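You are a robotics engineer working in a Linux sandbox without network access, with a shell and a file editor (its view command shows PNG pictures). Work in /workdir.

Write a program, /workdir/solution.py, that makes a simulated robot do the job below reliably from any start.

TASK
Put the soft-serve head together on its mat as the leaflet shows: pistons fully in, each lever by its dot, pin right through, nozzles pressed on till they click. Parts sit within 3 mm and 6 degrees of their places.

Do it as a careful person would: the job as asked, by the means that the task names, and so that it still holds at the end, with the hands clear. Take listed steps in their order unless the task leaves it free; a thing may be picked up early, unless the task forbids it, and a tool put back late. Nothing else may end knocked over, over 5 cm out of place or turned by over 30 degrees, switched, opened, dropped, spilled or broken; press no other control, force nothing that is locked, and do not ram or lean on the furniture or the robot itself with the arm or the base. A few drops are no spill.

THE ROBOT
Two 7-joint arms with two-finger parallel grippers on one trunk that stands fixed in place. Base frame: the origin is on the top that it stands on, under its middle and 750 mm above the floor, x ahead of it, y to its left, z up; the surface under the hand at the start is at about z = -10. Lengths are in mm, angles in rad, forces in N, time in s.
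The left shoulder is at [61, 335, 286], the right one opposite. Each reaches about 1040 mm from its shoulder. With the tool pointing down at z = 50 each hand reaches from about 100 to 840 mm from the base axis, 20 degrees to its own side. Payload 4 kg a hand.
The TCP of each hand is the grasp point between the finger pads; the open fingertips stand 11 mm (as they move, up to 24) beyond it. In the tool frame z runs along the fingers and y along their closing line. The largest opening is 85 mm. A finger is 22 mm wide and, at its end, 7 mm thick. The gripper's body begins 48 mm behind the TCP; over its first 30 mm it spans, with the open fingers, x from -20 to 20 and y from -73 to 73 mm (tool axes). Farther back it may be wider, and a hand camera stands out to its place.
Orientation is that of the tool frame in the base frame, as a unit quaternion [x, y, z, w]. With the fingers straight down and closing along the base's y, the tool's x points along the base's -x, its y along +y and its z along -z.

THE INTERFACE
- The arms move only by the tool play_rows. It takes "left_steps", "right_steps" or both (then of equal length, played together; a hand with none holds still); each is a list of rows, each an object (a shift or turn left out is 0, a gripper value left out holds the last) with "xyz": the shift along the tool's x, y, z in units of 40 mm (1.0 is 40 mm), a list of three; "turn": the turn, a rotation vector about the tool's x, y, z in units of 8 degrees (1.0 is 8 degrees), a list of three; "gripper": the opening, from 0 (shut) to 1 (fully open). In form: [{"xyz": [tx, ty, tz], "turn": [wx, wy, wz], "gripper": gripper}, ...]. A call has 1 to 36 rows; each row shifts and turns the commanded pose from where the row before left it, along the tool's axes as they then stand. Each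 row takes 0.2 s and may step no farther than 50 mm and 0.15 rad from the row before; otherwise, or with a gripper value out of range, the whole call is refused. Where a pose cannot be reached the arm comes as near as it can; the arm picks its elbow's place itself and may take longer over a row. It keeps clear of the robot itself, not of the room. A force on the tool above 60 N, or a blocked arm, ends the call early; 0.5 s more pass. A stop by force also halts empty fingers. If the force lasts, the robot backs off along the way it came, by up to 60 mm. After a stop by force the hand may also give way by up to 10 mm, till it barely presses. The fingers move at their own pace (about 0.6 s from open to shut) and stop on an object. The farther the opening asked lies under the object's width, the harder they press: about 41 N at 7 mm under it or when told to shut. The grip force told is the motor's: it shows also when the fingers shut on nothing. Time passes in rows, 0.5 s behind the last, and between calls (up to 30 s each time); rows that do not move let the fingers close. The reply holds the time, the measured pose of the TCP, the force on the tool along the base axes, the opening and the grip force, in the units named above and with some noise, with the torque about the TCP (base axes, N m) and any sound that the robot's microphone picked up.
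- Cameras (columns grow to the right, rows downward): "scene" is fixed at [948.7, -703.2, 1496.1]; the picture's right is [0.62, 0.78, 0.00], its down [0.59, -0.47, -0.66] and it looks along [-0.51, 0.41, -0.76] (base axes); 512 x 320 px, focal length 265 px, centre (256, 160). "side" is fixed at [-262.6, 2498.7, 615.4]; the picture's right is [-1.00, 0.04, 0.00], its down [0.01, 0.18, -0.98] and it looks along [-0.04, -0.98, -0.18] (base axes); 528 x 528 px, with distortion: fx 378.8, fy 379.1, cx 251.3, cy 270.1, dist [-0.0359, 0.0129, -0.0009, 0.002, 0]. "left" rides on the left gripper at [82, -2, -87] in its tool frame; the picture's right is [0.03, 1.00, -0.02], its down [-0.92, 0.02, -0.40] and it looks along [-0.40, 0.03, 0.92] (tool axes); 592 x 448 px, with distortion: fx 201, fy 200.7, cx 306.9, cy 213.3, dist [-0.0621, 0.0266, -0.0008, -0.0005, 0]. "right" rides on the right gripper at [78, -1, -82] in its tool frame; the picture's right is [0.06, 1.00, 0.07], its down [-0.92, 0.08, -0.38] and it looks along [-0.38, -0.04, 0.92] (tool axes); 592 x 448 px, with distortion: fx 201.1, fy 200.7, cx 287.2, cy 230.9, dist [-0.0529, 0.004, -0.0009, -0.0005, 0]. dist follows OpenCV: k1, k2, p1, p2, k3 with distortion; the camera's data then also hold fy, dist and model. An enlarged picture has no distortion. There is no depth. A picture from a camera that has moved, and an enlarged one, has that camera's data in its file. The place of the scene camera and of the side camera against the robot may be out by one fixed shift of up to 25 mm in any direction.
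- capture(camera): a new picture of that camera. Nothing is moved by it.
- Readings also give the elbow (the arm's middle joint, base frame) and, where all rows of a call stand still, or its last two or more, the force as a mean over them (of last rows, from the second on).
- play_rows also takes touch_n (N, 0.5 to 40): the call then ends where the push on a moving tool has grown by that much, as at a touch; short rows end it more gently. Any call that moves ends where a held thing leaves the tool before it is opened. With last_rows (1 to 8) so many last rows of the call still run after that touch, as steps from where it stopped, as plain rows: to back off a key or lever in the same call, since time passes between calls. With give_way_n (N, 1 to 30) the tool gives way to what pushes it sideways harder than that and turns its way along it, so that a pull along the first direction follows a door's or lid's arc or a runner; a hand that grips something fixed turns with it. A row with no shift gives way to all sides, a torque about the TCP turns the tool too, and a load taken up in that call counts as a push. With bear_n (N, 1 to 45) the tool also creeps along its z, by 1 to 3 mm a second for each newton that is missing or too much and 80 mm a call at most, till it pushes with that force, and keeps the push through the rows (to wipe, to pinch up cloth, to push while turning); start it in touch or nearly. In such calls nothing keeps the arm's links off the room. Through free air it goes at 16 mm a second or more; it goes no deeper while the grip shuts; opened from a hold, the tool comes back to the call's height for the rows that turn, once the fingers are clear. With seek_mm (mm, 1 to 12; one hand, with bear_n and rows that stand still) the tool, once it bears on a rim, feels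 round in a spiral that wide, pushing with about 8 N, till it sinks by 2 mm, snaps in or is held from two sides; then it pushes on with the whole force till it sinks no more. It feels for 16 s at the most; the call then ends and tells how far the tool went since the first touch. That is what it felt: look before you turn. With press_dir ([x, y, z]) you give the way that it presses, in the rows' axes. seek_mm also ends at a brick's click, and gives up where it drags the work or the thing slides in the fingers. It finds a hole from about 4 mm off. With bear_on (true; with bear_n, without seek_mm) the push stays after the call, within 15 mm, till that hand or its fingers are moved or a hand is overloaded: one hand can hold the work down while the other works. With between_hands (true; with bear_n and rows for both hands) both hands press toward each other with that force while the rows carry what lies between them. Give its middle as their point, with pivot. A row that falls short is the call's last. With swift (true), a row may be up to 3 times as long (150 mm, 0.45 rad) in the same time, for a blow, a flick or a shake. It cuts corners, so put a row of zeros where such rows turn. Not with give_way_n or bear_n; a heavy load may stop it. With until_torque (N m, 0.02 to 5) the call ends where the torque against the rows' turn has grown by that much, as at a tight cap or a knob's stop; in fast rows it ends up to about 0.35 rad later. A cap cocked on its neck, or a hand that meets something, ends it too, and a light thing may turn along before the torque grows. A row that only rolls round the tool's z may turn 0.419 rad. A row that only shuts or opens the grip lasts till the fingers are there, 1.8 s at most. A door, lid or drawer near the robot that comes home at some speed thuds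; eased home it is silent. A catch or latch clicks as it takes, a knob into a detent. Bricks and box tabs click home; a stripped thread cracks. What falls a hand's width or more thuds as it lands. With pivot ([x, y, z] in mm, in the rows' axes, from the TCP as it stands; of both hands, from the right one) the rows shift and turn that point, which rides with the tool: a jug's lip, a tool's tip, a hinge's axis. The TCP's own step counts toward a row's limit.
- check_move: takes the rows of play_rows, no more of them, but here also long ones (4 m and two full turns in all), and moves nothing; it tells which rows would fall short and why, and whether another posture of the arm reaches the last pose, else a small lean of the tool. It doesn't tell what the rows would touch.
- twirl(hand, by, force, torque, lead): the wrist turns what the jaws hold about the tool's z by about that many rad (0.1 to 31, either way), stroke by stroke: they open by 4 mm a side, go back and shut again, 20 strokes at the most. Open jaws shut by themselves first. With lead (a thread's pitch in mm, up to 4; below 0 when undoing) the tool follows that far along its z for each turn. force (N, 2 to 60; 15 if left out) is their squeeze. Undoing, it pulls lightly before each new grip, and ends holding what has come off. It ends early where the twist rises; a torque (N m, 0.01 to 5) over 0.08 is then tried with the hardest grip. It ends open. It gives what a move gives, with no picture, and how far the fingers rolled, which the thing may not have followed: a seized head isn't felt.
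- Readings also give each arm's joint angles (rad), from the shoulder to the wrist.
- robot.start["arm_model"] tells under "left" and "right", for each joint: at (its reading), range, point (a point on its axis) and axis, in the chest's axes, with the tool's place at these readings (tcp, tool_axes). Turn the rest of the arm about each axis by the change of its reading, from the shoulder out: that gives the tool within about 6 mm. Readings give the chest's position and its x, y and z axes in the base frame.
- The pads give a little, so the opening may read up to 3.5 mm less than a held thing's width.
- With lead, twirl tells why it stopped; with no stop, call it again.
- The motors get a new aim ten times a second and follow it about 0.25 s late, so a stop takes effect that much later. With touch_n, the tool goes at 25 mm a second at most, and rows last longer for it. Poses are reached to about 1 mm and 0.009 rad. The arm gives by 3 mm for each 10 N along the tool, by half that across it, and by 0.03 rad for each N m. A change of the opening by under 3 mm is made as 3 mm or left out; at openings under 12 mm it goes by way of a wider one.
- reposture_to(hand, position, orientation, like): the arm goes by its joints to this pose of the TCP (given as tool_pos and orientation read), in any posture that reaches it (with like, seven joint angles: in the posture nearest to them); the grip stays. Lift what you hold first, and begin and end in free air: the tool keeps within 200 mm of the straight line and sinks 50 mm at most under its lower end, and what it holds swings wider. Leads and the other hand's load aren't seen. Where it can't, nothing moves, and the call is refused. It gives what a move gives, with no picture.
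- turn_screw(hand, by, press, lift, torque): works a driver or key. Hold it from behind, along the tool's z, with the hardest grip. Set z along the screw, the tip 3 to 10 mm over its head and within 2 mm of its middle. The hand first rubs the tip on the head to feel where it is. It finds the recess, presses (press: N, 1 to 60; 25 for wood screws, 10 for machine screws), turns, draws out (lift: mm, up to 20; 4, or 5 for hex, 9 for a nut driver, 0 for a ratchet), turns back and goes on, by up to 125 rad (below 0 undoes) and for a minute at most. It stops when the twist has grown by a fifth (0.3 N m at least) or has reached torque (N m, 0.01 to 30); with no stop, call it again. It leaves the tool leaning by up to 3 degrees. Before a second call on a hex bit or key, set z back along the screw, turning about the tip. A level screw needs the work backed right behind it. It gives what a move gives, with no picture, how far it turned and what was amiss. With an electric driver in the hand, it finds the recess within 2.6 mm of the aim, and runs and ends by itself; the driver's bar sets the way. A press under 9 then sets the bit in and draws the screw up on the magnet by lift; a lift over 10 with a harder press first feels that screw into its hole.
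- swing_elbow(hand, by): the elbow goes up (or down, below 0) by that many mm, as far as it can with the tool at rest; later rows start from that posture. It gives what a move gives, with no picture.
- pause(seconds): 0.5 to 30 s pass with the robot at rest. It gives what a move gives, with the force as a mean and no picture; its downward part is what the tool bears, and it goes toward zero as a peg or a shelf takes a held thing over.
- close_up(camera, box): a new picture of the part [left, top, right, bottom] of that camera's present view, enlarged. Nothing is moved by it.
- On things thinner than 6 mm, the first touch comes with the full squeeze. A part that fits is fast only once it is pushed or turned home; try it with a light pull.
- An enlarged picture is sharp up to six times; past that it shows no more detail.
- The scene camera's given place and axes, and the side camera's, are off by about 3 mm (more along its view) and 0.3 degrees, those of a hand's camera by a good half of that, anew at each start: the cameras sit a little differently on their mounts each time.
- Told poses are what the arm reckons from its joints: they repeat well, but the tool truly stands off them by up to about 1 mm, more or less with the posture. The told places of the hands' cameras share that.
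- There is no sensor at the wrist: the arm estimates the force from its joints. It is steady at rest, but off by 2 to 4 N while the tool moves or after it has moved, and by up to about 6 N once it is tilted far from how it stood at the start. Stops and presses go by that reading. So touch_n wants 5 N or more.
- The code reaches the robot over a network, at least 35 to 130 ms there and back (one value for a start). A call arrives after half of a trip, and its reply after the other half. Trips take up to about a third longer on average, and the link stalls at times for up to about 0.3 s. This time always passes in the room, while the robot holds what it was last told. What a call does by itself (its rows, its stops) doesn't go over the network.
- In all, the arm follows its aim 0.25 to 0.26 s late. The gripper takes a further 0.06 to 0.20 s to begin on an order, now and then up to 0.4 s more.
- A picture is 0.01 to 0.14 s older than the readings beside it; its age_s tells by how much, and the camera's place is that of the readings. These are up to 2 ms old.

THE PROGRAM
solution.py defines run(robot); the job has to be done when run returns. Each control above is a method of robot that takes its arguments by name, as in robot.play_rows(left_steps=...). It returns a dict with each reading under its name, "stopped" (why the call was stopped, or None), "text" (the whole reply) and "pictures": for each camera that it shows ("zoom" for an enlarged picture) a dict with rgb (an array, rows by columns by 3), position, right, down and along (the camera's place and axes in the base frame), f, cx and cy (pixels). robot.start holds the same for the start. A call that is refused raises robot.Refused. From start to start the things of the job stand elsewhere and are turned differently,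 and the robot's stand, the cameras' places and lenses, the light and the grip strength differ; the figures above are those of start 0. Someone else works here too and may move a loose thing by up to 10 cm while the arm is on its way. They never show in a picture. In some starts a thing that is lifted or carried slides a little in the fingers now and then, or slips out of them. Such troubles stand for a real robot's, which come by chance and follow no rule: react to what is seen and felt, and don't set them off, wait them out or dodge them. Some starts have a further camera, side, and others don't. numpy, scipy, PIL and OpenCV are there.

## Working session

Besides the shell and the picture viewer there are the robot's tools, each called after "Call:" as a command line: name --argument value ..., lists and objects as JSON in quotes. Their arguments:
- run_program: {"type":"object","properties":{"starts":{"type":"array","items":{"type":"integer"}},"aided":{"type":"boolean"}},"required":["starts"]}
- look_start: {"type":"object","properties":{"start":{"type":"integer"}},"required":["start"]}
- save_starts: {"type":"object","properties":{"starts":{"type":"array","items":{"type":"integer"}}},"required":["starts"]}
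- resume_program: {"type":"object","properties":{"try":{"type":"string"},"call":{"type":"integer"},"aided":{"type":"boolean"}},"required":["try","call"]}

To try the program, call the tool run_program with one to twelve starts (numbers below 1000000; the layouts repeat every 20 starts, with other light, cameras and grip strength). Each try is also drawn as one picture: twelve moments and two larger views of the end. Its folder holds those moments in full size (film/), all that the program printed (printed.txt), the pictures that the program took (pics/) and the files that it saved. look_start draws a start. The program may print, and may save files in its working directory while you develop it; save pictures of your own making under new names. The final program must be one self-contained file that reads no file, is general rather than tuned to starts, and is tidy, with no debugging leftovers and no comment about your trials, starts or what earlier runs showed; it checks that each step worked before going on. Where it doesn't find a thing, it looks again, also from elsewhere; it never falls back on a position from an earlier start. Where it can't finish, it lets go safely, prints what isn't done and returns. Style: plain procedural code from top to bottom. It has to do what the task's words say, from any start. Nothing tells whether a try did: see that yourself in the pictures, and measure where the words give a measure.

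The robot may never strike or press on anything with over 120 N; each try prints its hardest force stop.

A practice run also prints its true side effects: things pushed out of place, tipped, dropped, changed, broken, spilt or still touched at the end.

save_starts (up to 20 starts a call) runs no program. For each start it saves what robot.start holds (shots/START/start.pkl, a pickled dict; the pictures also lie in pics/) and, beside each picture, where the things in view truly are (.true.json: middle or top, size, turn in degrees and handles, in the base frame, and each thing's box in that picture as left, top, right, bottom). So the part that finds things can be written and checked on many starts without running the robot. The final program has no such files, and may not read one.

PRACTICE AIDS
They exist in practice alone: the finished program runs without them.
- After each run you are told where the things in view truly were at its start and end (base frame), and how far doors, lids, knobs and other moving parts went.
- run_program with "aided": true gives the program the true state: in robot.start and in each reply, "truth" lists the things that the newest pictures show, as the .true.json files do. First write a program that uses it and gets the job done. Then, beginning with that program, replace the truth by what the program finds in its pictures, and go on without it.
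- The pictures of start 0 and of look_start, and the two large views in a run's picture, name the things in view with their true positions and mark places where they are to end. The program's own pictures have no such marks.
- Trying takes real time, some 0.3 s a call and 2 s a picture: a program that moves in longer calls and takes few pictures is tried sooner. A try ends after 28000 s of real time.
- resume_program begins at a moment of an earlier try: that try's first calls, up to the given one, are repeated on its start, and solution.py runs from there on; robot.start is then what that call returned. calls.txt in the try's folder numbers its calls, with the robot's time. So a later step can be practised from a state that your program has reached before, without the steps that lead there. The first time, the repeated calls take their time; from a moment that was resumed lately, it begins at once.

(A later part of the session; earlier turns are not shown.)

```bash
cd /workdir && cat src/10_geometry.py src/20_shapes.py src/30_vision.py
```

```text
"""Puts the soft-serve head together: pistons, nozzles, stoppers, levers and pin.

Things are found by fitting the edges of their shapes to the hand cameras' pictures.
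Lengths are in mm. A pose is a 4 x 4 matrix in the base frame.
"""
import collections
import functools
import itertools
from types import SimpleNamespace as Record

import cv2
import numpy as np
from scipy.spatial.transform import Rotation

X, Y, Z = np.eye(3)
DEG = np.pi / 180


# ---------------------------------------------------------------- poses

def norm(v):
    return np.linalg.norm(v, axis=-1)


def unit(v):
    v = np.asarray(v, float)
    return v / np.maximum(norm(v), 1e-9)[..., None]


def dot(a, b):
    return (a * b).sum(-1)


def turn(vector):
    return Rotation.from_rotvec(vector).as_matrix()


def turn_between(a, b):
    """Rotation vector, in base axes, that turns pose a like pose b."""
    return Rotation.from_matrix(b[:3, :3] @ a[:3, :3].T).as_rotvec()


def frame(origin=(0, 0, 0), axes=np.eye(3)):
    pose = np.eye(4)
    pose[:3, :3], pose[:3, 3] = axes, origin
    return pose


def axes_along(z, x):
    """Axes with the given z whose x lies as near as it can to the given one."""
    z = unit(z)
    y = np.cross(z, x)
    y = unit(y if norm(y) > 1e-6 else np.cross(z, np.roll(x, 1)))
    return np.stack([np.cross(y, z), y, z], 1)


def inverse(pose):
    return frame(-pose[:3, :3].T @ pose[:3, 3], pose[:3, :3].T)


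def apply(pose, points):
    return np.asarray(points, float) @ pose[:3, :3].T + pose[:3, 3]


def shifted(pose, shift):
    return frame(pose[:3, 3] + shift, pose[:3, :3])


def advanced(pose, distance):
    """The pose, or each of many, moved along its own z."""
    return pose @ frame(distance * Z)


def turned(pose, vector, pivot):
    return frame(pivot, turn(vector)) @ shifted(pose, -pivot)


def heading(angle):
    return np.array([np.cos(angle), np.sin(angle), 0.0])


# ---------------------------------------------------------------- shapes

def shape(edges=(), walls=(), hulls=(), skin=()):
    """A shape is known by samples.

    edges: place, direction and the normals of the two faces that meet there.
    walls: centre, axis, radius and taper of round surfaces.
    hulls: the planes of convex pieces.  skin: points all over it.
    """
    hulls = list(hulls)
    return Record(edges=np.reshape(edges, (-1, 12)), walls=np.reshape(walls, (-1, 8)),
                  hulls=hulls, skin=np.reshape(skin, (-1, 3)),
                  planes=np.vstack(hulls + [np.zeros((0, 4))]),
                  firsts=np.cumsum([0] + [len(hull) for hull in hulls])[:-1])


def join(pieces):
    return shape(np.vstack([p.edges for p in pieces]), np.vstack([p.walls for p in pieces]),
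                 [hull for p in pieces for hull in p.hulls], np.vstack([p.skin for p in pieces]))


def placed(form, pose, scale=1.0):
    """The shape scaled about its origin and then moved to a pose."""
    axes, origin = pose[:3, :3], pose[:3, 3]
    edges = (form.edges.reshape(-1, 3) @ axes.T).reshape(-1, 12)
    edges[:, :3] = scale * edges[:, :3] + origin
    walls = np.c_[apply(pose, scale * form.walls[:, :3]), form.walls[:, 3:6] @ axes.T,
                  scale * form.walls[:, 6], form.walls[:, 7]]
    hulls = [np.c_[h[:, :3] @ axes.T, scale * h[:, 3] + h[:, :3] @ axes.T @ origin]
             for h in form.hulls]
    return shape(edges, walls, hulls, apply(pose, scale * form.skin))


def fractions(length, spacing):
    count = max(1, int(length / spacing + 0.37))
    return (np.arange(count)[:, None] + 0.5) / count


def spokes(count):
    angles = 2 * np.pi * np.arange(count) / count
    return np.c_[np.cos(angles), np.sin(angles), np.zeros(count)]


def box(xs, ys, zs, spacing=2.5):
    spans = np.sort(np.array([xs, ys, zs], float), axis=1)
    sizes, axes = spans[:, 1] - spans[:, 0], np.eye(3)
    edges = []
    for (a, b, c), i, j in itertools.product([(0, 1, 2), (1, 2, 0), (2, 0, 1)], (0, 1), (0, 1)):
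        steps = spans[a, 0] + sizes[a] * fractions(sizes[a], spacing)
        points = steps * axes[a] + spans[b, i] * axes[b] + spans[c, j] * axes[c]
        rest = np.r_[axes[a], (2 * i - 1) * axes[b], (2 * j - 1) * axes[c]]
        edges.append(np.c_[points, np.tile(rest, (len(points), 1))])
    ticks = [np.linspace(*span, 2 + int(size / spacing / 1.5)) for span, size in zip(spans, sizes)]
    grid = np.stack(np.meshgrid(*ticks), -1).reshape(-1, 3)
    skin = grid[((grid == spans[:, 0]) | (grid == spans[:, 1])).any(1)]
    hull = np.c_[np.r_[-axes, axes], np.r_[-spans[:, 0], spans[:, 1]]]
    return shape(np.vstack(edges), hulls=[hull], skin=skin)


def circle(centre, normal, radius):
    """A dot or the mouth of a hole on a flat face."""
    out = spokes(20)
    up = np.tile(Z, (20, 1))
    flat = shape(np.c_[radius * out, np.cross(Z, out), up, up])
    return placed(flat, frame(centre, axes_along(normal, X)))


def lathe(profile, spacing=2.0):
    """A round body about z, from (z, radius) pairs with z rising."""
    profile = np.array(profile, float)
    closed = np.r_[[[profile[0, 0], 0]], profile, [[profile[-1, 0], 0]]]
    runs = unit(np.diff(closed, axis=0))
    out, sides = spokes(24), spokes(12)
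    edges, walls, hulls, skin = [], [], [], [closed[[0, -1], :1] * Z]
    for (z, radius), below, above in zip(profile, runs, runs[1:]):
        edges.append(np.c_[radius * out + z * Z, np.cross(Z, out),
                           below[0] * out - below[1] * Z, above[0] * out - above[1] * Z])
        skin.append(radius * out + z * Z)
    for (z0, r0), (z1, r1) in zip(profile, profile[1:]):
        if z1 > z0:
            taper = (r1 - r0) / (z1 - z0)
            for z in z0 + (z1 - z0) * fractions(z1 - z0, spacing)[:, 0]:
                walls.append([0, 0, z, 0, 0, 1, r0 + taper * (z - z0), taper])
            for z in z0 + (z1 - z0) * fractions(z1 - z0, 2 * spacing)[:, 0]:
                skin.append((r0 + taper * (z - z0)) * sides + z * Z)
            mantle = np.c_[sides - taper * Z, np.full(12, 0.98 * r0 - taper * z0)]
            hulls.append(np.r_[mantle / np.hypot(1, taper), [[0, 0, -1, -z0], [0, 0, 1, z1]]])
    return shape(np.vstack(edges), walls, hulls, np.vstack(skin))


def middle(form, pose):
    return apply(pose, (form.skin.min(0) + form.skin.max(0)) / 2)


def lowest(form, pose):
    return (form.skin @ pose[2, :3]).min() + pose[2, 3]


def distance_to(form, pose, points):
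    """How far points lie outside a shape, at least; below 0 they are inside."""
    heights = apply(inverse(pose), points) @ form.planes[:, :3].T - form.planes[:, 3]
    return np.maximum.reduceat(heights, form.firsts, axis=1).min(1)


def hides(form, pose, eye, points):
    """Which of the points the shape hides from the eye."""
    into = inverse(pose)
    normals, offsets = form.planes[:, :3], form.planes[:, 3] - 0.4
    near = apply(into, points) @ normals.T - offsets
    far = apply(into, eye) @ normals.T - offsets
    crossing = near / (near - far + 1e-9)
    enters = np.maximum.reduceat(np.where(near > far, crossing, 0), form.firsts, axis=1)
    leaves = np.minimum.reduceat(np.where(near > far, 1, crossing), form.firsts, axis=1)
    return ((np.maximum(enters, 0) < leaves) & (leaves < 1)).any(1)


def outline(form, pose, eye):
    """Places, directions and weights of a shape's edges as seen from the eye."""
    eye = apply(inverse(pose), eye)
    edges, walls = form.edges, form.walls
    view = unit(eye - edges[:, :3])
    first, second = dot(view, edges[:, 6:9]), dot(view, edges[:, 9:])
    flatness = dot(edges[:, 6:9], edges[:, 9:])
    crease = np.where(flatness > 0.999, first > 0.2, np.where(flatness < 0.5, 0.4, 0.1))
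    weights = np.where(np.minimum(first, second) > 0, crease, np.maximum(first, second) > 0)
    centre, axis, radius, taper = walls[:, :3], walls[:, 3:6], walls[:, 6:7], walls[:, 7:]
    height = dot(eye - centre, axis)[:, None]
    across = eye - centre - height * axis
    cosine = (radius + taper * height) / np.maximum(norm(across)[:, None], 1e-6)
    sine = np.sqrt(np.maximum(1 - cosine ** 2, 0))
    points, directions, weights = [edges[:, :3]], [edges[:, 3:6]], [weights]
    for side in (-1, 1):
        out = cosine * unit(across) + side * sine * np.cross(axis, unit(across))
        points.append(centre + radius * out)
        directions.append(axis + taper * out)
        weights.append(1.0 * (sine[:, 0] > 0.1))
    return (apply(pose, np.vstack(points)), np.vstack(directions) @ pose[:3, :3].T,
            np.concatenate(weights))


# ---------------------------------------------------------------- the things, at nominal size
# Block: x runs along the row of bores, y from the spouts to the bores' mouths, z up from its foot.
# Parts: z runs from the end that goes in first (a lever: from its hub's foot) to the outer end.

MAT, BOARD = 6, 9.5
STATIONS = (-52, 0, 52)
COLOURS = ("brown", "yellow", "pink")


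def block_shape():
    pieces = [box((-83, 83), (-36, 36), (0, 48), 3)]
    for side in (-1, 1):
        pieces.append(circle((26 * side, -15, 48), Z, 5.2))
        for inner, outer in ((6.6, 45.4), (58.6, 74.9)):
            pieces += [box((inner * side, outer * side), (18.2, 35.9), (48, 67.7)),
                       circle((inner * side, 28, 59), -side * X, 3.6),
                       circle((outer * side, 28, 59), side * X, 3.6)]
    spout = lathe([(0, 11), (10, 11), (12, 9)])
    for x in STATIONS:
        pieces += [circle((x, -12, 48.1), Z, 7.5), circle((x, 36, 24), Y, 11.5),
                   circle((x, -48, 24), -Y, 6.5),
                   placed(spout, frame((x, -36, 24), axes_along(-Y, X)))]
    return join(pieces)


def lever_shape():
    return join([box((-5.8, 5.8), (-11.9, 15.9), (0.1, 21.9)), box((-5.8, 5.8), (16, 25.8), (7, 18.9)),
                 box((-5.8, 5.8), (18, 26), (-13, 7)), box((-4, 4), (20, 24), (-17, -16)),
                 circle((5.8, 4, 11), X, 4.2), circle((-5.8, 4, 11), -X, 4.2),
                 lathe([(22, 4), (33, 4), (33, 6.8), (37, 8.5), (71.2, 8.5), (75, 6)])])


def piston_shape():
    body = lathe([(0, 8.5), (2.5, 11), (69.7, 11), (69.7, 6), (81.3, 6), (81.3, 11), (93, 11),
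                  (94, 10)], 3)
    return join([body] + [shape(lathe([(z - 0.5, 11), (z + 0.5, 11)]).edges) for z in (9, 56)])


def lever_board_shape():
    pieces = [box((-130, 130), (-110, 110), (0, 9.5), 3.5), box((-60, 60), (-95, -71), (9.5, 32))]
    for x in (-75, 0, 75):
        pieces += [box((x - 12, x + 12), (-28, -2), (9.5, 30)), box((x - 15, x + 15), (55, 75), (9.5, 13))]
        for side in (-1, 1):
            pieces += [box((x + 6.7 * side, x + 12 * side), (-28, -2), (30, 40)),
                       box((x + 15.5 * side, x + 19.5 * side), (55, 75), (9.5, 25))]
    return join(pieces)


def piston_board_shape():
    pieces = [box((-130, 130), (-100, 100), (0, 9.5), 3.5)]
    for x, y, side in itertools.product((-75, 0, 75), (-22, -66), (-1, 1)):
        pieces.append(box((x + 11.4 * side, x + 15.7 * side), (y - 4, y + 4), (9.5, 26)))
    for x, side in itertools.product((-50, 50), (-1, 1)):
        pieces.append(box((x - 4, x + 4), (72 + 3.5 * side, 72 + 9.6 * side), (9.5, 29.5)))
    return join(pieces)


def leaflet_shape():
    """The sheet, facing along x with the middle of its foot at the origin, and the room that its stand takes."""
    sheet = placed(box((-3, 0), (-210, 210), (0, 297), 10), frame(axes=turn(-27 * DEG * Y)))
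    return join([sheet, shape(skin=box((-190, -70), (-210, 210), (0, 130), 16).skin)])


SHAPES = {
    "block": block_shape(),
    "piston": piston_shape(),
    "nozzle": join([lathe([(0, 15), (18, 15), (23, 9)]), circle((0, 0, 0), -Z, 11.5)]),
    "stopper": lathe([(0, 3.6), (2, 4.75), (19.3, 4.75), (19.3, 8), (33.4, 8), (34.9, 6.5)], 1.2),
    "lever": lever_shape(),
    "pin": join([lathe([(0, 0.6), (6, 2.8)], 0.5), lathe([(6, 2.8), (154, 2.8)], 5),
                 lathe([(154, 8), (169, 8), (170, 7)], 1)]),
    "lever board": lever_board_shape(),
    "piston board": piston_board_shape(),
    "leaflet": leaflet_shape(),
}


def new_thing(kind, colour=None, scale=1.0, seat=None):
    """A thing of the job. Its pose is None while that isn't known.

    A part's seat is its place in the block's frame, and in_block its pose there once it is put in.
    """
    return Record(kind=kind, colour=colour, scale=scale, form=placed(SHAPES[kind], np.eye(4), scale),
                  pose=None, last_seen=np.array([570.0, 0, 0]), seat=seat, in_block=None,
                  home=False, clicked=False, presses=0, attempts=0)


def resize(thing, scale):
    thing.scale, thing.form = scale, placed(SHAPES[thing.kind], np.eye(4), scale)


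def fingertip(gap):
    """How far the fingertips stand beyond the TCP at an opening."""
    return np.sqrt(57.15 ** 2 - (gap / 2 - 5.8) ** 2) - 32.6


def pads_shape():
    """The open fingers' pads in the tool frame, with only their straight, free edges."""
    pads = join([box((-11, 11), (42.6 * side, 50.1 * side), (-26.3, 11.2), 1.5) for side in (-1, 1)])
    x, y, z = pads.edges[:, :3].T
    pads.edges = pads.edges[((abs(x) < 6) | (z < 6)) & ((abs(y) < 50) | (z > 0))]
    return pads


PADS = pads_shape()


@functools.cache
def gripper_shape(gap):
    half, tip = gap / 2, fingertip(gap)
    pieces = [box((-20, 20), (-42, 42), (-95, -48), 8), lathe([(-230, 42), (-150, 39), (-92, 39)], 8),
              box((-55, -30), (-18, 18), (-122, -78), 8), box((62, 102), (-25, 25), (-120, -76), 8),
              box((30, 70), (-15, 15), (-128, -98), 8), box((30, 74), (-48, 48), (-165, -132), 8)]
    for side in (-1, 1):
        pieces += [box((-11, 11), (side * half, side * (half + 7.5)), (tip - 38, tip)),
                   box((-8, 8), (side * (half + 7), side * (half + 13.5)), (tip - 40, tip - 6), 4),
                   box((-14, 14), (side * half, side * (half + 16)), (tip - 60, tip - 37), 4),
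                   box((-14, 14), (side * (half + 14), side * (half + 34)), (-60, tip - 43), 4),
                   box((-20, 20), (side * 8, side * (half + 14)), (-80, tip - 58), 6),
                   box((-14, 14), (side * 40, side * (62 + 0.3 * half)), (-95, -38), 6)]
    return join(pieces)


# ---------------------------------------------------------------- pictures

def mounted(told, mount):
    """A camera's true pose, from the told one and its shift and turn on its mount."""
    return told @ frame(mount[:3], turn(mount[3:]))


def as_view(picture, mount=np.zeros(6), screens=()):
    """A picture with its camera's pose. Screens are (shape, pose) pairs that block the view."""
    axes = np.stack([picture["right"], picture["down"], picture["along"]], 1)
    told = frame(picture["position"], axes_along(axes[:, 2], axes[:, 0]))
    lens = np.array([[picture["f"], 0, picture["cx"] - 0.5],
                     [0, picture.get("fy", picture["f"]), picture["cy"] - 0.5], [0, 0, 1]])
    rgb = np.ascontiguousarray(picture["rgb"], np.uint8)
    if picture.get("dist") is not None:
        rgb = cv2.undistort(rgb, lens, np.array(picture["dist"], float))
    tone = cv2.GaussianBlur((rgb.astype(np.float32) / 255) ** 0.8, (0, 0), 0.9)
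    slopes = [cv2.Sobel(tone, cv2.CV_32F, *order, scale=0.125) for order in ((1, 0), (0, 1))]
    return Record(rgb=rgb, slopes=slopes, lens=lens, told=told, pose=mounted(told, mount),
                  screens=list(screens))


def project(view, points):
    local = apply(inverse(view.pose), points)
    return (local / np.maximum(local[..., 2:], 1.0)) @ view.lens[:2].T


def ray(view, pixels):
    pixels = np.asarray(pixels, float)
    flat = (pixels - view.lens[:2, 2]) / np.diag(view.lens)[:2]
    return unit(np.concatenate([flat, np.ones_like(flat[..., :1])], -1)) @ view.pose[:3, :3].T


def on_level(view, pixels, height):
    """Where the rays of pixels meet a level plane."""
    eye, rays = view.pose[:3, 3], ray(view, pixels)
    return eye + rays * (height - eye[2]) / np.minimum(rays[..., 2:], -1e-3)


def in_picture(view, pixels, border=3):
    size = np.array(view.rgb.shape[1::-1])
    return ((pixels > border) & (pixels < size - 1 - border)).all(-1)


def sample(image, pixels):
    pixels = np.asarray(pixels, np.float32)
    return cv2.remap(image, pixels[..., 0], pixels[..., 1], cv2.INTER_LINEAR)


def visible(view, points, screens):
    """Indices of the points that show in the view."""
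    keep = np.flatnonzero(in_picture(view, project(view, points)))
    for form, pose in list(screens) + view.screens:
        if len(keep) and form.hulls:
            keep = keep[~hides(form, pose, view.pose[:3, 3], points[keep])]
    return keep


def match_edges(view, form, pose, reach, screens=()):
    """Looks for the picture's edges within reach of those that the shape would show.

    Gives each edge point with the direction in which it was searched, how far off the
    picture's edge lies, how clear that is, and the size of a pixel there.
    """
    eye = view.pose[:3, 3]
    points, directions, weights = outline(form, pose, eye)
    index = np.flatnonzero(weights > 0)
    index = index[visible(view, points[index], [(form, pose), *screens])]
    if len(index) < 4:
        return None
    points, directions, weights = points[index], directions[index], weights[index]
    sideways = unit(np.cross(directions, points - eye))
    pixels = project(view, points)
    tangent = unit(project(view, points + 0.1 * directions) - pixels)
    normal = tangent[:, ::-1] * [-1, 1]
    pixel_size = 0.1 / dot(project(view, points + 0.1 * sideways) - pixels, normal)
    span = max(2.0, reach / np.median(np.abs(pixel_size)))
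    steps = np.arange(-int(span) - 2, int(span) + 3)
    track = pixels[:, None] + steps[:, None] * normal[:, None]
    along_u, along_v = (sample(slope, track) for slope in view.slopes)
    across = norm(along_u * normal[:, None, :1] + along_v * normal[:, None, 1:])
    askew = norm(along_u * tangent[:, None, :1] + along_v * tangent[:, None, 1:])
    before, here, after = across[:, :-2], across[:, 1:-1], across[:, 2:]
    strength = np.maximum(here - 2 * askew[:, 1:-1] - 0.003, 0) * (here >= before) * (here > after)
    best = (np.sqrt(strength) * np.exp(-0.7 * (steps[1:-1] / span) ** 2)).argmax(1)
    at = np.arange(len(points)), best
    fine = (after[at] - before[at]) / np.maximum(4 * here[at] - 2 * (before[at] + after[at]), 1e-6)
    return Record(index=index, points=points, sideways=sideways, weights=weights,
                  off=(steps[1:-1][best] + np.clip(fine, -0.5, 0.5)) * pixel_size,
                  clarity=strength[at] / (strength[at] + 0.012), pixel=np.abs(pixel_size))


def best_step(matches, slopes, reach, stiffness, rest=0.0):
    """Robust least squares: the change of the unknowns that brings the matched edges together."""
    step = np.zeros(len(stiffness))
    for _ in range(4):
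        left, right = np.diag(stiffness), np.multiply(stiffness, rest)
        for m, slope in zip(matches, slopes):
            misses = (m.off - slope @ step) / np.maximum(0.25 * reach, 0.6 * m.pixel)
            weighted = slope.T * m.weights * m.clarity / (0.04 + m.pixel ** 2) / (1 + misses ** 2)
            left, right = left + weighted @ slope, right + weighted @ m.off
        step = np.linalg.solve(left, right)
    return step


# How firmly a fit is held to its first guess, in shift and in turn.
FREE = (0.3, 0.3, 0.3, 300, 300, 300)
LEVEL = (0.3, 0.3, 0.3, 1e12, 1e12, 300)
CLOSE = (10, 10, 10, 8e3, 8e3, 8e3)
SHIFT_ONLY = (30, 30, 30, 1e12, 1e12, 1e12)
STANDING = (1, 1, 100, 1e12, 1e12, 300)


def fit_pose(views, form, pose, reaches, screens=(), hold=FREE):
    """Moves the shape till its edges lie on those in the views, looking ever less far for them."""
    total = np.zeros(6)
    for reach in reaches:
        matches = [m for view in views if (m := match_edges(view, form, pose, reach, screens))]
        centre = middle(form, pose)
        slopes = [np.c_[m.sideways, np.cross(m.points - centre, m.sideways)] for m in matches]
        step = best_step(matches, slopes, reach, hold, -total)
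        pose, total = shifted(turned(pose, step[3:], centre), step[:3]), total + step
    return pose


# Scores above which a part is taken as seen, and as seen beyond doubt.
SURE, CLEAR = 0.3, 0.42


def edge_score(views, form, pose, reach=0.7, screens=()):
    """The share of the shape's edges that the views confirm."""
    found, wanted = 0.0, 5.0
    for view in views:
        if m := match_edges(view, form, pose, reach, screens):
            near = np.exp(-0.5 * (m.off / np.maximum(0.7 * reach, m.pixel)) ** 2)
            found += (m.weights * m.clarity * near).sum()
            wanted += m.weights.sum()
    return found / wanted
```

```bash
cd /workdir && cat src/40_arms.py
```

```text
# ---------------------------------------------------------------- the arms' reach

HANDS = ("left", "right")
OTHER = {"left": "right", "right": "left"}
SIDE = {"left": 1, "right": -1}
UPPER_ARM, FOREARM, WRIST_TO_TCP = 420.8, 314.4, 309.5
LINK_RADIUS = 50
FULL_GAP = 85


def shoulder(hand):
    return np.array([60, 330 * SIDE[hand], 285.8])


def joint_signs(hand):
    side = SIDE[hand]
    return np.array([-side, 1, side, 1, side, 1, side])


def forward(hand, joints):
    """The tool's pose, the elbow and the wrist at these joint angles."""
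    q = joints * joint_signs(hand)
    upper = turn(q[0] * Z) @ turn(q[1] * Y)
    fore = upper @ turn(q[2] * Z) @ turn(q[3] * Y)
    tool = fore @ turn(q[4] * Z) @ turn(q[5] * Y) @ turn((q[6] + np.pi) * Z)
    elbow = shoulder(hand) + UPPER_ARM * upper[:, 2]
    wrist = elbow + FOREARM * fore[:, 2]
    return frame(wrist + WRIST_TO_TCP * tool[:, 2], tool), elbow, wrist


def postures(hand, poses):
    """Joint angles with a raised elbow for each pose, and their strain; inf is out of reach."""
    swings = np.array([0, 0.3, -0.3, 0.6, -0.6])
    count = len(poses)
    poses, swing = np.repeat(poses, len(swings), 0), np.tile(swings, count)[:, None]
    to_wrist = poses[:, :3, 3] - WRIST_TO_TCP * poses[:, :3, 2] - shoulder(hand)
    length, line = norm(to_wrist)[:, None], unit(to_wrist)
    up = unit(Z - line * line[:, 2:])
    along = np.minimum((UPPER_ARM ** 2 - FOREARM ** 2 + length ** 2) / (2 * length), UPPER_ARM)
    out = np.cos(swing) * up + np.sin(swing) * np.cross(up, line)
    upper = along * line + np.sqrt(np.maximum(UPPER_ARM ** 2 - along ** 2, 0)) * out
    angles, chain = [], Rotation.identity(len(poses))
    for link in (upper, to_wrist - upper, poses[:, :3, 2]):
        local = chain.inv().apply(unit(link))
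        pair = np.c_[np.arctan2(local[:, 1], local[:, 0]), np.arccos(np.clip(local[:, 2], -1, 1))]
        angles.append(pair)
        chain = chain * Rotation.from_euler("ZY", pair)
    local = chain.inv().apply(-poses[:, :3, 0])
    q = np.c_[np.hstack(angles), np.arctan2(local[:, 1], local[:, 0])]
    room = np.c_[q[:, 3] - 0.33, 2.45 - q[:, 3], q[:, 5] - 0.2, 1.97 - q[:, 5],
                 2.7 - np.abs(q[:, [0, 2, 4]]), 2.85 - np.abs(q[:, 6]), 1.6 - q[:, 1]]
    strain = 2 * swing[:, 0] ** 2 + (np.maximum(1 - room / 0.35, 0) ** 2).sum(1)
    strain = np.where(room.min(1) > 0, strain, np.inf).reshape(count, -1)
    best = np.arange(count), strain.argmin(1)
    return q.reshape(count, -1, 7)[best] * joint_signs(hand), strain[best]


def arm_spine(hand, tool, elbow):
    """Points along the middle of the arm, from the shoulder to the gripper's body."""
    joints = [shoulder(hand), elbow, apply(tool, -WRIST_TO_TCP * Z), apply(tool, -170 * Z)]
    return np.vstack([np.linspace(a, b, 9) for a, b in zip(joints, joints[1:])])


def tool_axes(camera_side, lean=0.0, toward=X):
    """Fingers down with the camera to one side, then with the wrist leant toward a direction."""
    return turn(lean * unit(np.cross(Z, toward))) @ axes_along(-Z, camera_side)


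# ---------------------------------------------------------------- room to move

def tool_pose(cell, hand):
    return frame(cell.reading[hand + "_tool_pos"],
                 Rotation.from_quat(cell.reading[hand + "_orientation"]).as_matrix())


def finger_gap(cell, hand):
    return cell.reading[hand + "_finger_gap"]


def force_on(cell, hand):
    return np.array(cell.reading[hand + "_wrist_force"])


def joint_angles(cell, hand):
    return np.array(cell.reading[hand + "_joint angles"])


def joint_travel(cell, hand, joints):
    return np.abs(joints - joint_angles(cell, hand)).max(-1)


def gripper(cell, hand):
    """The hand's shape and pose as they are now."""
    return gripper_shape(round(finger_gap(cell, hand))), tool_pose(cell, hand)


def known(cell, but=()):
    return [t for t in cell.things if t.pose is not None and not any(t is b for b in but)]


def surroundings(cell, but=(), hand=None, near=None):
    """Points on the known things, or those near a pose, and for a hand on the other hand."""
    bodies = [(t.form, t.pose) for t in known(cell, but)]
    if hand:
        bodies.append(gripper(cell, OTHER[hand]))
    points = np.vstack([apply(pose, form.skin) for form, pose in bodies] + [np.zeros((0, 3))])
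    return points if near is None else points[norm(points - near[:3, 3]) < 400]


def clearance(cell, form, pose, points, enough, floor=True):
    """The room that a shape has from the points and the table, counted up to enough."""
    room = min(enough, lowest(form, pose) - cell.table) if floor else enough
    local = apply(inverse(pose), points)
    near = ((local > form.skin.min(0) - enough) & (local < form.skin.max(0) + enough)).all(1)
    return min(room, distance_to(form, pose, points[near]).min()) if near.any() else room


def arm_clearance(cell, hand, tool, joints, other_spine=None, leaflet=True):
    """The room that the arm's links have from the leaflet and from the other arm."""
    spine = arm_spine(hand, tool, forward(hand, joints)[1])
    room = np.inf
    if other_spine is not None:
        room = norm(spine[:, None] - other_spine).min() - 2 * LINK_RADIUS
    if leaflet and cell.leaflet.pose is not None:
        sheet = apply(cell.leaflet.pose, cell.leaflet.form.skin[::3])
        room = min(room, norm(spine[:, None] - sheet).min() - LINK_RADIUS)
    return room


def arm_fits(cell, hand, tool, other_tool=None):
    """Whether the arm reaches a pose clear of the leaflet, and of the other arm with its tool so placed."""
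    (joints,), (strain,) = postures(hand, [tool])
    other_spine = None
    if other_tool is not None:
        elbow = forward(OTHER[hand], postures(OTHER[hand], [other_tool])[0][0])[1]
        other_spine = arm_spine(OTHER[hand], other_tool, elbow)
    return np.isfinite(strain) and arm_clearance(cell, hand, tool, joints, other_spine) > 20


def spine_now(cell, hand):
    return arm_spine(hand, tool_pose(cell, hand), np.array(cell.reading[hand + "_elbow"]))


def spare_room(cell, hand, tool, joints, points):
    """The room that arm, hand and load would have in a posture, counted up to 30."""
    room = min(clearance(cell, gripper(cell, hand)[0], tool, points, 30),
               arm_clearance(cell, hand, tool, joints, spine_now(cell, OTHER[hand])))
    if held := cell.held[hand]:
        room = min(room, clearance(cell, held.form, tool @ held.in_hand, points, 30))
    return room


def way_is_free(cell, hand, corners, points, margin):
    """Whether a way through these joint angles keeps clear, by the whole margin away from its ends."""
    ends = np.array([tool_pose(cell, hand)[:3, 3], forward(hand, corners[-1])[0][:3, 3]])
    error = ends[0] - forward(hand, corners[0])[0][:3, 3]
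    for leg, (first, last) in enumerate(zip(corners, corners[1:])):
        swept = np.abs((last - first) * [3, 3, 3, 2, 1.5, 1.5, 0.6]).max()
        for share in np.linspace(0, 1, 3 + int(swept / 0.1))[1:]:
            joints = first + share * (last - first)
            pose = shifted(forward(hand, joints)[0], error * (1 - share) * (leg == 0))
            wanted = margin * min(1, 0.1 + 0.01 * norm(ends - pose[:3, 3]).min())
            if spare_room(cell, hand, pose, joints, points) < wanted:
                return False
    return True


def ways_out(hand, joints):
    """The corners, none or one, by which a posture may be left: ever higher, backward or outward."""
    tool, lift = forward(hand, joints)[0], np.array([0, -1, 0, 0.3, 0, 0.3, 0])
    others, strain = postures(hand, [shifted(tool, 110 * way) for way in (Z, -tool[:3, 2], SIDE[hand] * Y)])
    return [[]] + [[joints + by * lift] for by in (0.12, 0.25, 0.45)] + [[q] for q in others[np.isfinite(strain)]]


# ---------------------------------------------------------------- moving

class Setback(Exception):
    """A step didn't work out; it may be tried again."""


def note(cell, reply, goals):
    """Keeps a move's readings and the poses now commanded. A held part goes along, unless it has slipped out."""
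    cell.reading = reply
    cell.clicks += "click" in reply["text"] or "snap" in reply["text"]
    arrived = not reply["stopped"] and all(
        norm(tool_pose(cell, hand)[:3, 3] - goal[:3, 3]) < 6 + 1.2 * norm(force_on(cell, hand))
        for hand, goal in goals.items())
    cell.aim.update(goals if arrived else {hand: tool_pose(cell, hand) for hand in goals})
    for holder, part in cell.held.items():
        if part:
            part.pose = tool_pose(cell, holder) @ part.in_hand
            if finger_gap(cell, holder) < 0.3 * part.width:
                cell.held[holder] = None
                raise lose(part, "slipped out of the fingers")
    return arrived


def glide_together(cell, goals, speed, **stops):
    """Moves the tools straight to their poses. Tells if they got there."""
    ways = {hand: inverse(cell.aim[hand]) @ goal for hand, goal in goals.items()}
    ways = {hand: (way[:3, 3], turn_between(np.eye(4), way)) for hand, way in ways.items()}
    count = min(36, 1 + int(max(max(norm(shift) / (0.2 * speed), norm(twist) / 0.1) for shift, twist in ways.values())))
    rows = {hand + "_steps": [{"xyz": (shift @ turn(twist * i / count) / count / 40).tolist(),
                               "turn": (twist / count / (8 * DEG)).tolist()} for i in range(count)]
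            for hand, (shift, twist) in ways.items()}
    return note(cell, cell.robot.play_rows(**rows, **stops), goals)


def glide(cell, hand, goal, speed=120, **stops):
    return glide_together(cell, {hand: goal}, speed, **stops)


def set_gap(cell, hand, gap):
    rows = [{"gripper": float(np.clip(gap / FULL_GAP, 0, 1))}]
    note(cell, cell.robot.play_rows(**{hand + "_steps": rows}), {})


def swing_to(cell, hand, joints):
    """Moves the arm by its joints, in shorter legs where a long one is refused. Tells if it got there."""
    pose = forward(hand, joints)[0]
    try:
        return note(cell, cell.robot.reposture_to(
            hand=hand, position=pose[:3, 3].tolist(), like=joints.tolist(),
            orientation=Rotation.from_matrix(pose[:3, :3]).as_quat().tolist()), {hand: pose})
    except cell.robot.Refused:
        halfway = (joint_angles(cell, hand) + joints) / 2
        return (joint_travel(cell, hand, joints) > 0.4
                and swing_to(cell, hand, halfway) and swing_to(cell, hand, joints))


def travel(cell, hand, goal, margins=(30, 10)):
    """Brings the tool to a pose in free air, going round what is in the way. Tells if it did."""
    start, ((end,), (strain,)) = joint_angles(cell, hand), postures(hand, [goal])
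    points = surroundings(cell, [cell.held[hand]], hand)
    if np.isinf(strain) or spare_room(cell, hand, goal, end, points) < 3:
        return False
    pairs = itertools.product(enumerate(ways_out(hand, start)), enumerate(ways_out(hand, end)))
    ways = [first + last + [end] for (i, first), (j, last) in sorted(pairs, key=lambda pair: pair[0][0] + pair[1][0])]
    for margin, way in itertools.product(margins, ways):
        if way_is_free(cell, hand, [start] + way, points, margin):
            return all(swing_to(cell, hand, corner) for corner in way)
    return False


# ---------------------------------------------------------------- looking

def camera_in_tool(start, hand):
    tool = frame(start[hand + "_tool_pos"],
                 Rotation.from_quat(start[hand + "_orientation"]).as_matrix())
    return inverse(tool) @ as_view(start["pictures"][hand]).told


def hand_view(cell, hand, picture):
    view = as_view(picture, cell.mount[hand], [gripper(cell, h) for h in HANDS])
    view.hand, view.tool = hand, tool_pose(cell, hand)
    return view


def look(cell, hand):
    return hand_view(cell, hand, cell.robot.capture(camera=hand)["pictures"][hand])


def look_at(cell, hand, points, margin=8):
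    """An enlarged view that just holds the points."""
    lens = cell.robot.start["pictures"][hand]
    size = np.array(lens["rgb"].shape[1::-1])
    local = apply(inverse(tool_pose(cell, hand) @ cell.camera[hand]), np.reshape(points, (-1, 3)))
    local = np.vstack([local + margin * step for step in (X, -X, Y, -Y)])
    flat = np.clip(local[:, :2] / np.maximum(local[:, 2:], 20), -1.5, 1.5)
    squared = dot(flat, flat)[:, None]
    k1, k2 = lens.get("dist", (0, 0))[:2]
    pixels = lens["f"] * flat * (1 + k1 * squared + k2 * squared ** 2) + [lens["cx"], lens["cy"]]
    low, high = np.clip([pixels.min(0), pixels.max(0)], 0, size)
    half = size * np.clip(((high - low) / size).max(), 0.17, 0.9) / 2
    centre = np.clip((low + high) / 2, half, size - half)
    corners = np.round(np.r_[centre - half, centre + half]).astype(int).tolist()
    return hand_view(cell, hand, cell.robot.close_up(camera=hand, box=corners)["pictures"]["zoom"])


def slope_up(azimuth, elevation):
    return np.cos(elevation * DEG) * heading(azimuth * DEG) + np.sin(elevation * DEG) * Z


def watch(cell, hand, target, side, distance, camera_side=np.zeros(3)):
    """Brings the hand's camera to see the target from about that side. Tells if it did."""
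    sides = [unit(side)] + [slope_up(a, e) for e in (35, 50, 65, 80) for a in range(0, 360, 30)]
    sight = cell.camera[hand] @ frame(axes=axes_along([0, -0.2, 1], X))
    rolls = np.array([frame(axes=turn(a * DEG * Z)) @ inverse(sight) for a in range(0, 360, 30)])
    poses, costs = [], []
    for toward, farther in itertools.product(sides, (1, 1.35, 1.8)):
        tools = frame(target + farther * distance * toward, axes_along(-toward, X)) @ rolls
        poses.append(tools)
        costs.append(3 * norm(toward - unit(side)) + 1.5 * farther - tools[:, :3, 0] @ camera_side)
    poses = np.vstack(poses)
    joints, strain = postures(hand, poses)
    costs = np.concatenate(costs) + strain + 0.3 * joint_travel(cell, hand, joints)
    points = surroundings(cell, [cell.held[hand]], hand)
    roomy = (poses[i] for i in np.argsort(costs)[:np.isfinite(costs).sum()]
             if spare_room(cell, hand, poses[i], joints[i], points) > 25
             and clearance(cell, gripper_shape(FULL_GAP), poses[i], points, 10) >= 10)
    if not any(travel(cell, hand, pose, [30]) for pose in itertools.islice(roomy, 20)):
        return False
    if not cell.held[hand] and finger_gap(cell, hand) < 60:
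        set_gap(cell, hand, FULL_GAP)
    return True
```

```bash
cd /workdir && cat src/50_finding.py
```

```text
# ---------------------------------------------------------------- colours
# A tint is log(red / green), log(blue / green) and log brightness, against the table top.

TINTS = {
    "brown": ((0.47, -0.35, -0.70), (0.20, 0.35, 0.35)),
    "yellow": ((0.06, -0.90, 0.10), (0.15, 0.38, 0.35)),
    "pink": ((0.55, 0.13, 0.00), (0.22, 0.22, 0.35)),
    "blue": ((-0.50, 0.55, -0.30), (0.28, 0.25, 0.40)),
    "black": ((0.04, -0.06, -1.10), (0.16, 0.17, 0.55)),
    "green": ((-0.33, -0.14, -0.25), (0.12, 0.15, 0.45)),
    "white": ((-0.02, -0.05, 0.60), (0.13, 0.15, 0.28)),
    "steel": ((0.02, -0.18, 0.00), (0.22, 0.30, 0.70)),
    "grey": ((0.00, 0.00, -0.05), (0.12, 0.12, 0.40)),
    "mat": ((-0.04, -0.09, -0.85), (0.12, 0.14, 0.35)),
}


def tint_of(rgb):
    mix = np.float32([[1, 0, 1 / 3], [-1, -1, 1 / 3], [0, 1, 1 / 3]])
    return np.log(rgb.astype(np.float32) + 4) @ mix


def level_grid(centre, radius, spacing, height):
    ticks = np.arange(-radius, radius + 1, spacing)
    xs, ys = np.meshgrid(centre[0] + ticks, centre[1] + ticks)
    return np.stack([xs, ys, np.full(xs.shape, float(height))], -1)


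def look_round(cell, hand):
    """A whole view, with the table top's tint and a mask of where the hands don't block it."""
    view = look(cell, hand)
    rows, columns = view.rgb.shape[:2]
    pixels = np.stack(np.meshgrid(np.arange(4, columns, 8), np.arange(4, rows, 8)), -1)
    free = np.zeros(pixels.shape[:2], np.uint8)
    free.flat[visible(view, view.pose[:3, 3] + 900 * ray(view, pixels).reshape(-1, 3), [])] = 1
    free = cv2.resize(free, (columns, rows)) * (view.rgb.max(2) > 0)
    view.free = cv2.erode(free, np.ones((5, 5))).astype(np.float32)
    spots = project(view, level_grid((600, 0), 560, 28, cell.table)[:, 10:-10])
    tints = tint_of(sample(view.rgb, spots))[sample(view.free, spots) > 0.9]
    usual = np.float32([0.08, -0.07, 4.95])
    crowd = np.exp(-0.5 * norm((tints[:, None] - tints) / (0.04, 0.04, 0.2)) ** 2).sum(1)
    crowd *= np.exp(-0.5 * norm((tints - usual) / (0.15, 0.15, 0.4)) ** 2)
    view.grey = tints[crowd.argmax()] if len(tints) else usual
    return view


def likeness(view, rgb, colour):
    centre, spread = np.float32(TINTS[colour])
    return np.exp(-0.5 * norm((tint_of(rgb) - view.grey - centre) / spread) ** 2)


# ---------------------------------------------------------------- finding the big things

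def rectangle(half_x, half_y, z):
    along = np.linspace(-1, 1, 7)[:-1]
    side = np.c_[along, np.ones(6)]
    corners = np.vstack([side, -side, side[:, ::-1] * [1, -1], side[:, ::-1] * [-1, 1]])
    return np.c_[corners * [half_x, half_y], np.full(24, z)]


SHEET = frame(axes=turn(-27 * DEG * Y)) @ frame(148 * Z, axes_along(X, Y))
PATCHES = {
    "block": [(rectangle(72, 30, 52), "white", 1), (rectangle(104, 88, 0) + 10 * Y, "mat", 1)],
    "lever board": [(rectangle(118, 98, 9), "green", 1), (rectangle(145, 125, 0), "green", -1)],
    "piston board": [(rectangle(118, 88, 9), "green", 1), (rectangle(145, 115, 0), "green", -1)],
    "leaflet": [(apply(SHEET, rectangle(195, 133, 0)), "white", 1.5),
                (apply(SHEET, rectangle(226, 164, 0)), "white", -1)],
}


def level_guesses(cell, thing, views, around, radius):
    """Poses on the table at which the views show the thing's colours, the likeliest first."""
    places = level_grid(around, radius, 16, cell.table).reshape(-1, 3)
    turns = [turn(angle * DEG * Z) for angle in range(0, 360, 10)]
    scores = np.zeros((len(turns), len(places)))
    for view, (points, colour, weight) in itertools.product(views, PATCHES[thing.kind]):
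        evidence = cv2.blur((likeness(view, view.rgb, colour) - 0.35) * view.free, (3, 3))
        local = np.float32(apply(inverse(view.pose), places) @ view.lens.T)
        for score, axes in zip(scores, turns):
            offsets = thing.scale * points @ axes.T @ view.pose[:3, :3] @ view.lens.T
            rays = local[:, None] + np.float32(offsets)
            score += weight * sample(evidence, rays[..., :2] / np.maximum(rays[..., 2:], 1)).mean(1)
    best = scores.max(1)
    peaks = np.flatnonzero((best >= np.roll(best, 1)) & (best >= np.roll(best, -1)))
    return [frame(places[scores[i].argmax()], turns[i])
            for i in peaks[np.argsort(-best[peaks])][:4] if best[i] >= best.max() - 0.3 * abs(best.max())]


def find_level(cell, thing, views, around, radius):
    """Finds a big thing that stands level on the table. Tells if it did."""
    guesses = [thing.pose]
    if thing.pose is None:
        guesses = [shifted(guess, shift) for guess in level_guesses(cell, thing, views, around, radius)
                   for shift in level_grid((0, 0), 12, 12, 0).reshape(-1, 3)]
    pose = best_fit(views, thing.form, guesses, 11, 16, hold=STANDING if cell.parts else LEVEL)
    if edge_score(views, thing.form, pose, 2) > (0.3 if thing is cell.leaflet else 0.15):
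        thing.pose = pose
    return thing.pose is not None


def calibrate(cell, pad_views, block_views):
    """Fits how the cameras sit on the hands, and the block's pose and size, to views of the
    hands' own open pads and of the block.

    The unknowns: each camera's shift and turn on its mount, the block's shift, turn and
    growth, and a small shift of each view for what the arm doesn't know of its own place.
    """
    block = cell.block
    stiffness = np.r_[[25, 25, 8, 3e6, 3e6, 3e6] * 2, [0.1] * 5, [250] * 3 * len(block_views)]
    total = np.r_[cell.mount["left"], cell.mount["right"], np.zeros(len(stiffness) - 12)]
    for reach in (3.5, 3, 2.5, 2, 1.5, 1, 0.7, 0.7):
        targets = [(view, block.form, block.pose) for view in block_views]
        targets += [(view, PADS, view.tool) for view in pad_views]
        matches, slopes = [], []
        for i, (view, form, pose) in enumerate(targets):
            if m := match_edges(view, form, pose, reach):
                slope = np.zeros((len(m.off), len(total)))
                first, axes = 6 * HANDS.index(view.hand), view.pose[:3, :3]
                swings = np.cross(m.points - view.pose[:3, 3], m.sideways)
                slope[:, first:first + 6] = -np.c_[m.sideways @ axes, swings @ axes]
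                if i < len(block_views):
                    arms = m.points - pose[:3, 3]
                    slope[:, 12:17] = np.c_[m.sideways, np.cross(arms, m.sideways) @ Z, dot(arms, m.sideways)]
                    slope[:, 17 + 3 * i:20 + 3 * i] = -m.sideways
                matches.append(m)
                slopes.append(slope)
        step = best_step(matches, slopes, reach, stiffness, -total)
        total += step
        if block_views:
            block.pose = shifted(turned(block.pose, step[15] * Z, block.pose[:3, 3]), step[12:15])
            resize(block, block.scale * (1 + step[16]))
        cell.mount = dict(zip(HANDS, total[:12].reshape(2, 6)))
        slacks = list(total[17:].reshape(-1, 3)) + [0] * len(pad_views)
        for view, slack in zip(block_views + pad_views, slacks):
            view.pose = shifted(mounted(view.told, cell.mount[view.hand]), slack)


def along_rays(pose, place, views, slides):
    """The pose slid along each view's line of sight to a place."""
    return [shifted(pose, slide * unit(view.pose[:3, 3] - place)) for view in views for slide in slides]


def size_block(cell, views):
    """Gives the roughly placed block the size and pose that suit the views best."""
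    block, fits = cell.block, []
    guesses = along_rays(block.pose, middle(block.form, block.pose), views[:2], range(-48, 49, 4))
    for scale in np.arange(0.91, 1.1, 0.03):
        resize(block, scale)
        pose = best_fit(views, block.form, guesses, 7, 3, hold=LEVEL)
        fits.append((edge_score(views, block.form, pose, 1.5), scale, pose))
    _, scale, block.pose = max(fits, key=lambda fit: fit[0])
    resize(block, scale)


# ---------------------------------------------------------------- finding the parts

BLOBS = {  # length and width of a part's coloured stretch, and the height of its middle on the part
    "piston": (90, 20, 46), "nozzle": (26, 24, 11), "stopper": (20, 14, 23),
    "lever": (38, 16, 54), "pin": (166, 7, 87),
}
JOLTS = np.random.default_rng(0).normal(size=(40, 6))


def bar(length, width, angle, size):
    """A mask of a turned rectangle, on a grid of 2 mm."""
    local = level_grid((0, 0), size, 2, 0) @ turn(angle * Z)
    inside = np.clip(((length / 2, width / 2) - np.abs(local[..., :2])) / 2 + 0.5, 0, 1)
    return np.float32(inside.prod(-1))


def blobs(cell, view, part, around, radius):
    """Places and headings, just over the table, where the view shows something like the part."""
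    length, width, _ = part.scale * np.array(BLOBS[part.kind])
    unclaimed = view.free.copy()
    for thing in known(cell):
        share = 0 if thing.colour == part.colour else {"block": 0.5, "leaflet": 0.2}.get(thing.kind, 1)
        pixels = project(view, apply(thing.pose, thing.form.skin))
        pixels = pixels[in_picture(view, pixels, -300)]
        if share < 1 and len(pixels):
            cover = cv2.fillConvexPoly(np.ones_like(unclaimed), cv2.convexHull(np.int32(pixels)), share)
            unclaimed *= cv2.erode(cover, np.ones((3, 3)))
    grid = level_grid(around, radius, 2, cell.table + 20)
    pixels = project(view, grid)
    plan = sample(view.rgb, pixels)
    ground = cv2.medianBlur(plan, 2 * int(width) + 5)
    oddness = norm(tint_of(plan) - tint_of(ground)) ** 2
    alike = likeness(view, plan, part.colour)
    rivals = sum(likeness(view, plan, colour) for colour in COLOURS if colour != part.colour)
    evidence = alike ** 2 / (alike + rivals + 0.01) * oddness / (oddness + 0.015) * sample(unclaimed, pixels)
    evidence *= np.minimum(1, 3 * sum(likeness(view, ground, colour) for colour in {"grey", "green", "mat", "white"} - {part.colour}))
    evidence *= 1 - 0.5 * likeness(view, ground, part.colour)
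    angles = np.linspace(0, np.pi, int(6 + 2.5 * length / width), endpoint=False)
    size = 2 * int((length + width) / 4 + 8)
    responses = []
    for angle in angles:
        core = bar(length, width, angle, size)
        rim = bar(length + 16, width + 16, angle, size) - bar(length + 4, width + 4, angle, size)
        ends = bar(length + 26, width, angle, size) - bar(length + 8, width, angle, size)
        responses.append(cv2.filter2D(evidence, -1, core / core.sum() - rim / rim.sum() - 0.6 * ends / ends.sum()))
    response, which = np.max(responses, 0), np.argmax(responses, 0)
    floor = max(0.08, 0.35 * response.max())
    while response.max() > floor:
        at = np.unravel_index(response.argmax(), response.shape)
        yield grid[at], heading(angles[which[at]])
        local = np.abs((grid - grid[at]) @ turn(angles[which[at]] * Z))
        response[(local[..., 0] < 0.9 * length) & (local[..., 1] < width + 4)] = 0


def meeting(first, second):
    """Where the rays of two sightings come nearest, and how near."""
    eyes = [sighting.view.pose[:3, 3] for sighting in (first, second)]
    runs = np.linalg.lstsq(np.c_[first.ray, -second.ray], eyes[1] - eyes[0])[0]
    one, other = eyes[0] + runs[0] * first.ray, eyes[1] + runs[1] * second.ray
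    return (one + other) / 2, norm(one - other)


def rolls_of(part, step):
    return [turn(roll * DEG * Z) for roll in range(0, 360, step if part.kind == "lever" else 360)]


def part_guesses(part, centre, sightings):
    """The ways in which a part may lie with its coloured stretch at the centre."""
    length, width, height = part.scale * np.array(BLOBS[part.kind])
    if length > 2 * width:
        axes = [Z] + [turn(angle * DEG * unit(np.cross(s.along, s.ray))) @ s.along
                      for s in sightings for angle in range(0, 360, 15)]
    else:
        axes = [Z, -Z] + [slope_up(a, e) for e in range(-60, 61, 20) for a in range(0, 360, 15 + abs(e) // 4)]
    return [frame(centre, axes_along(axis, Z) @ roll) @ frame(-height * Z)
            for axis in axes for roll in rolls_of(part, 30)]


def look_alikes(part, pose, views):
    """Poses that might be mistaken for this one: slid, rolled, end for end, askew or nearer."""
    height = part.scale * BLOBS[part.kind][2]
    slides = np.arange(-2 - height // 15, 3 + height // 15) * 2.5
    changes = [frame(slide * Z, flip @ roll) for flip in (np.eye(3), turn(np.pi * X))
               for roll in rolls_of(part, 20) for slide in (slides if part.kind != "lever" else [0])]
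    changes += [frame(2.5 * jolt[:3], turn(jolt[3:] * 3.5 / height)) for jolt in JOLTS]
    return ([pose @ frame(height * Z) @ change @ frame(-height * Z) for change in changes]
            + along_rays(pose, apply(pose, height * Z), views, range(-15, 16, 3)))


def best_fit(views, form, poses, reach, count, screens=(), hold=FREE):
    """Fits ever fewer of the guessed poses ever more closely. Gives the best one."""
    for keep, shares in ((count, (1, 0.8)), (count // 3 + 1, (0.6, 0.45)), (count // 8 + 1, (0.3, 0.2))):
        poses = sorted(poses, key=lambda pose: -edge_score(views, form, pose, reach * shares[0]))
        poses = [fit_pose(views, form, pose, reach * np.array(shares), screens * (keep < 9), hold)
                 for pose in poses[:keep]]
    return max(poses, key=lambda pose: edge_score(views, form, pose, 0.18 * reach))


def screens_near(cell, place, but=()):
    return [(t.form, t.pose) for t in known(cell, but) if distance_to(t.form, t.pose, [place])[0] < 90]


def may_be(cell, part, first, second):
    """Whether two sightings meet over the table, at a place where no such part is known yet."""
    centre, miss = meeting(first, second)
    return (miss < 9 + BLOBS[part.kind][0] / 15 and norm(first.ray - second.ray) > 0.2
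            and -8 < centre[2] - cell.table < 140
            and all(distance_to(t.form, t.pose, [centre])[0] > 2 for t in known(cell) if t.kind == part.kind))


def recognise(cell, part, sightings):
    """Gives the part its pose if two sightings show it."""
    centre = meeting(*sightings)[0]
    views, screens = [s.view for s in sightings], screens_near(cell, centre)
    pose = best_fit(views, part.form, part_guesses(part, centre, sightings), 5, 48, screens)
    for reach in (4, 3):
        pose = best_fit(views, part.form, look_alikes(part, pose, views), reach, 16, screens)
    refits = [fit_pose([view], part.form, pose, (1.5, 1), hold=SHIFT_ONLY) for view in views]
    score = min(edge_score([view], part.form, refit, 0.8, screens) for view, refit in zip(views, refits))
    if score > SURE and lowest(part.form, pose) > cell.table - 6:
        part.pose = pose


def missing(things):
    return [thing for thing in things if thing.pose is None]


def spot(cell, hand, wide, parts, around, earlier):
    """Looks closely at whatever may be one of these like parts, and pairs it with earlier sightings."""
    margin = 1.25 * norm(parts[0].form.skin - BLOBS[parts[0].kind][2] * Z).max() + 6
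    sightings = []
    for place, along in itertools.islice(blobs(cell, wide, parts[0], around, 330), len(parts) + 6):
        new = Record(ray=unit(place - wide.pose[:3, 3]), along=along, view=wide)
        partners = [old for old in earlier if may_be(cell, parts[0], old, new)]
        if missing(parts) and (partners or len(sightings) < len(parts) + 2):
            new.view = look_at(cell, hand, place, margin)
            sightings.append(new)
            for old in sorted(partners, key=lambda old: meeting(old, new)[1])[:2]:
                if missing(parts) and may_be(cell, parts[0], old, new):
                    recognise(cell, missing(parts)[0], (old, new))
    earlier += sightings


VIEWPOINTS = [(-80, 66, 320), (100, 68, 320), (180, 62, 270), (0, 74, 250), (-130, 48, 250), (130, 48, 250)]


def search(cell, things, around, viewpoints=VIEWPOINTS):
    """Looks at a place on the table from one side after another till the things are found."""
    hand = max(HANDS, key=lambda hand: (cell.held[hand] is None, around[1] * SIDE[hand]))
    around, wides, sightings = np.r_[around[:2], cell.table], [], collections.defaultdict(list)
    for azimuth, elevation, distance in viewpoints:
        if missing(things) and watch(cell, hand, around, slope_up(azimuth * SIDE[hand], elevation), distance):
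            wides.append(look_round(cell, hand))
            for thing in things:
                if thing.kind in PATCHES:
                    find_level(cell, thing, wides, around, 170)
            for colour in dict.fromkeys(thing.colour for thing in missing(things) if thing.colour):
                parts = [thing for thing in missing(things) if thing.colour == colour]
                spot(cell, hand, wides[-1], parts, around, sightings[colour])
```

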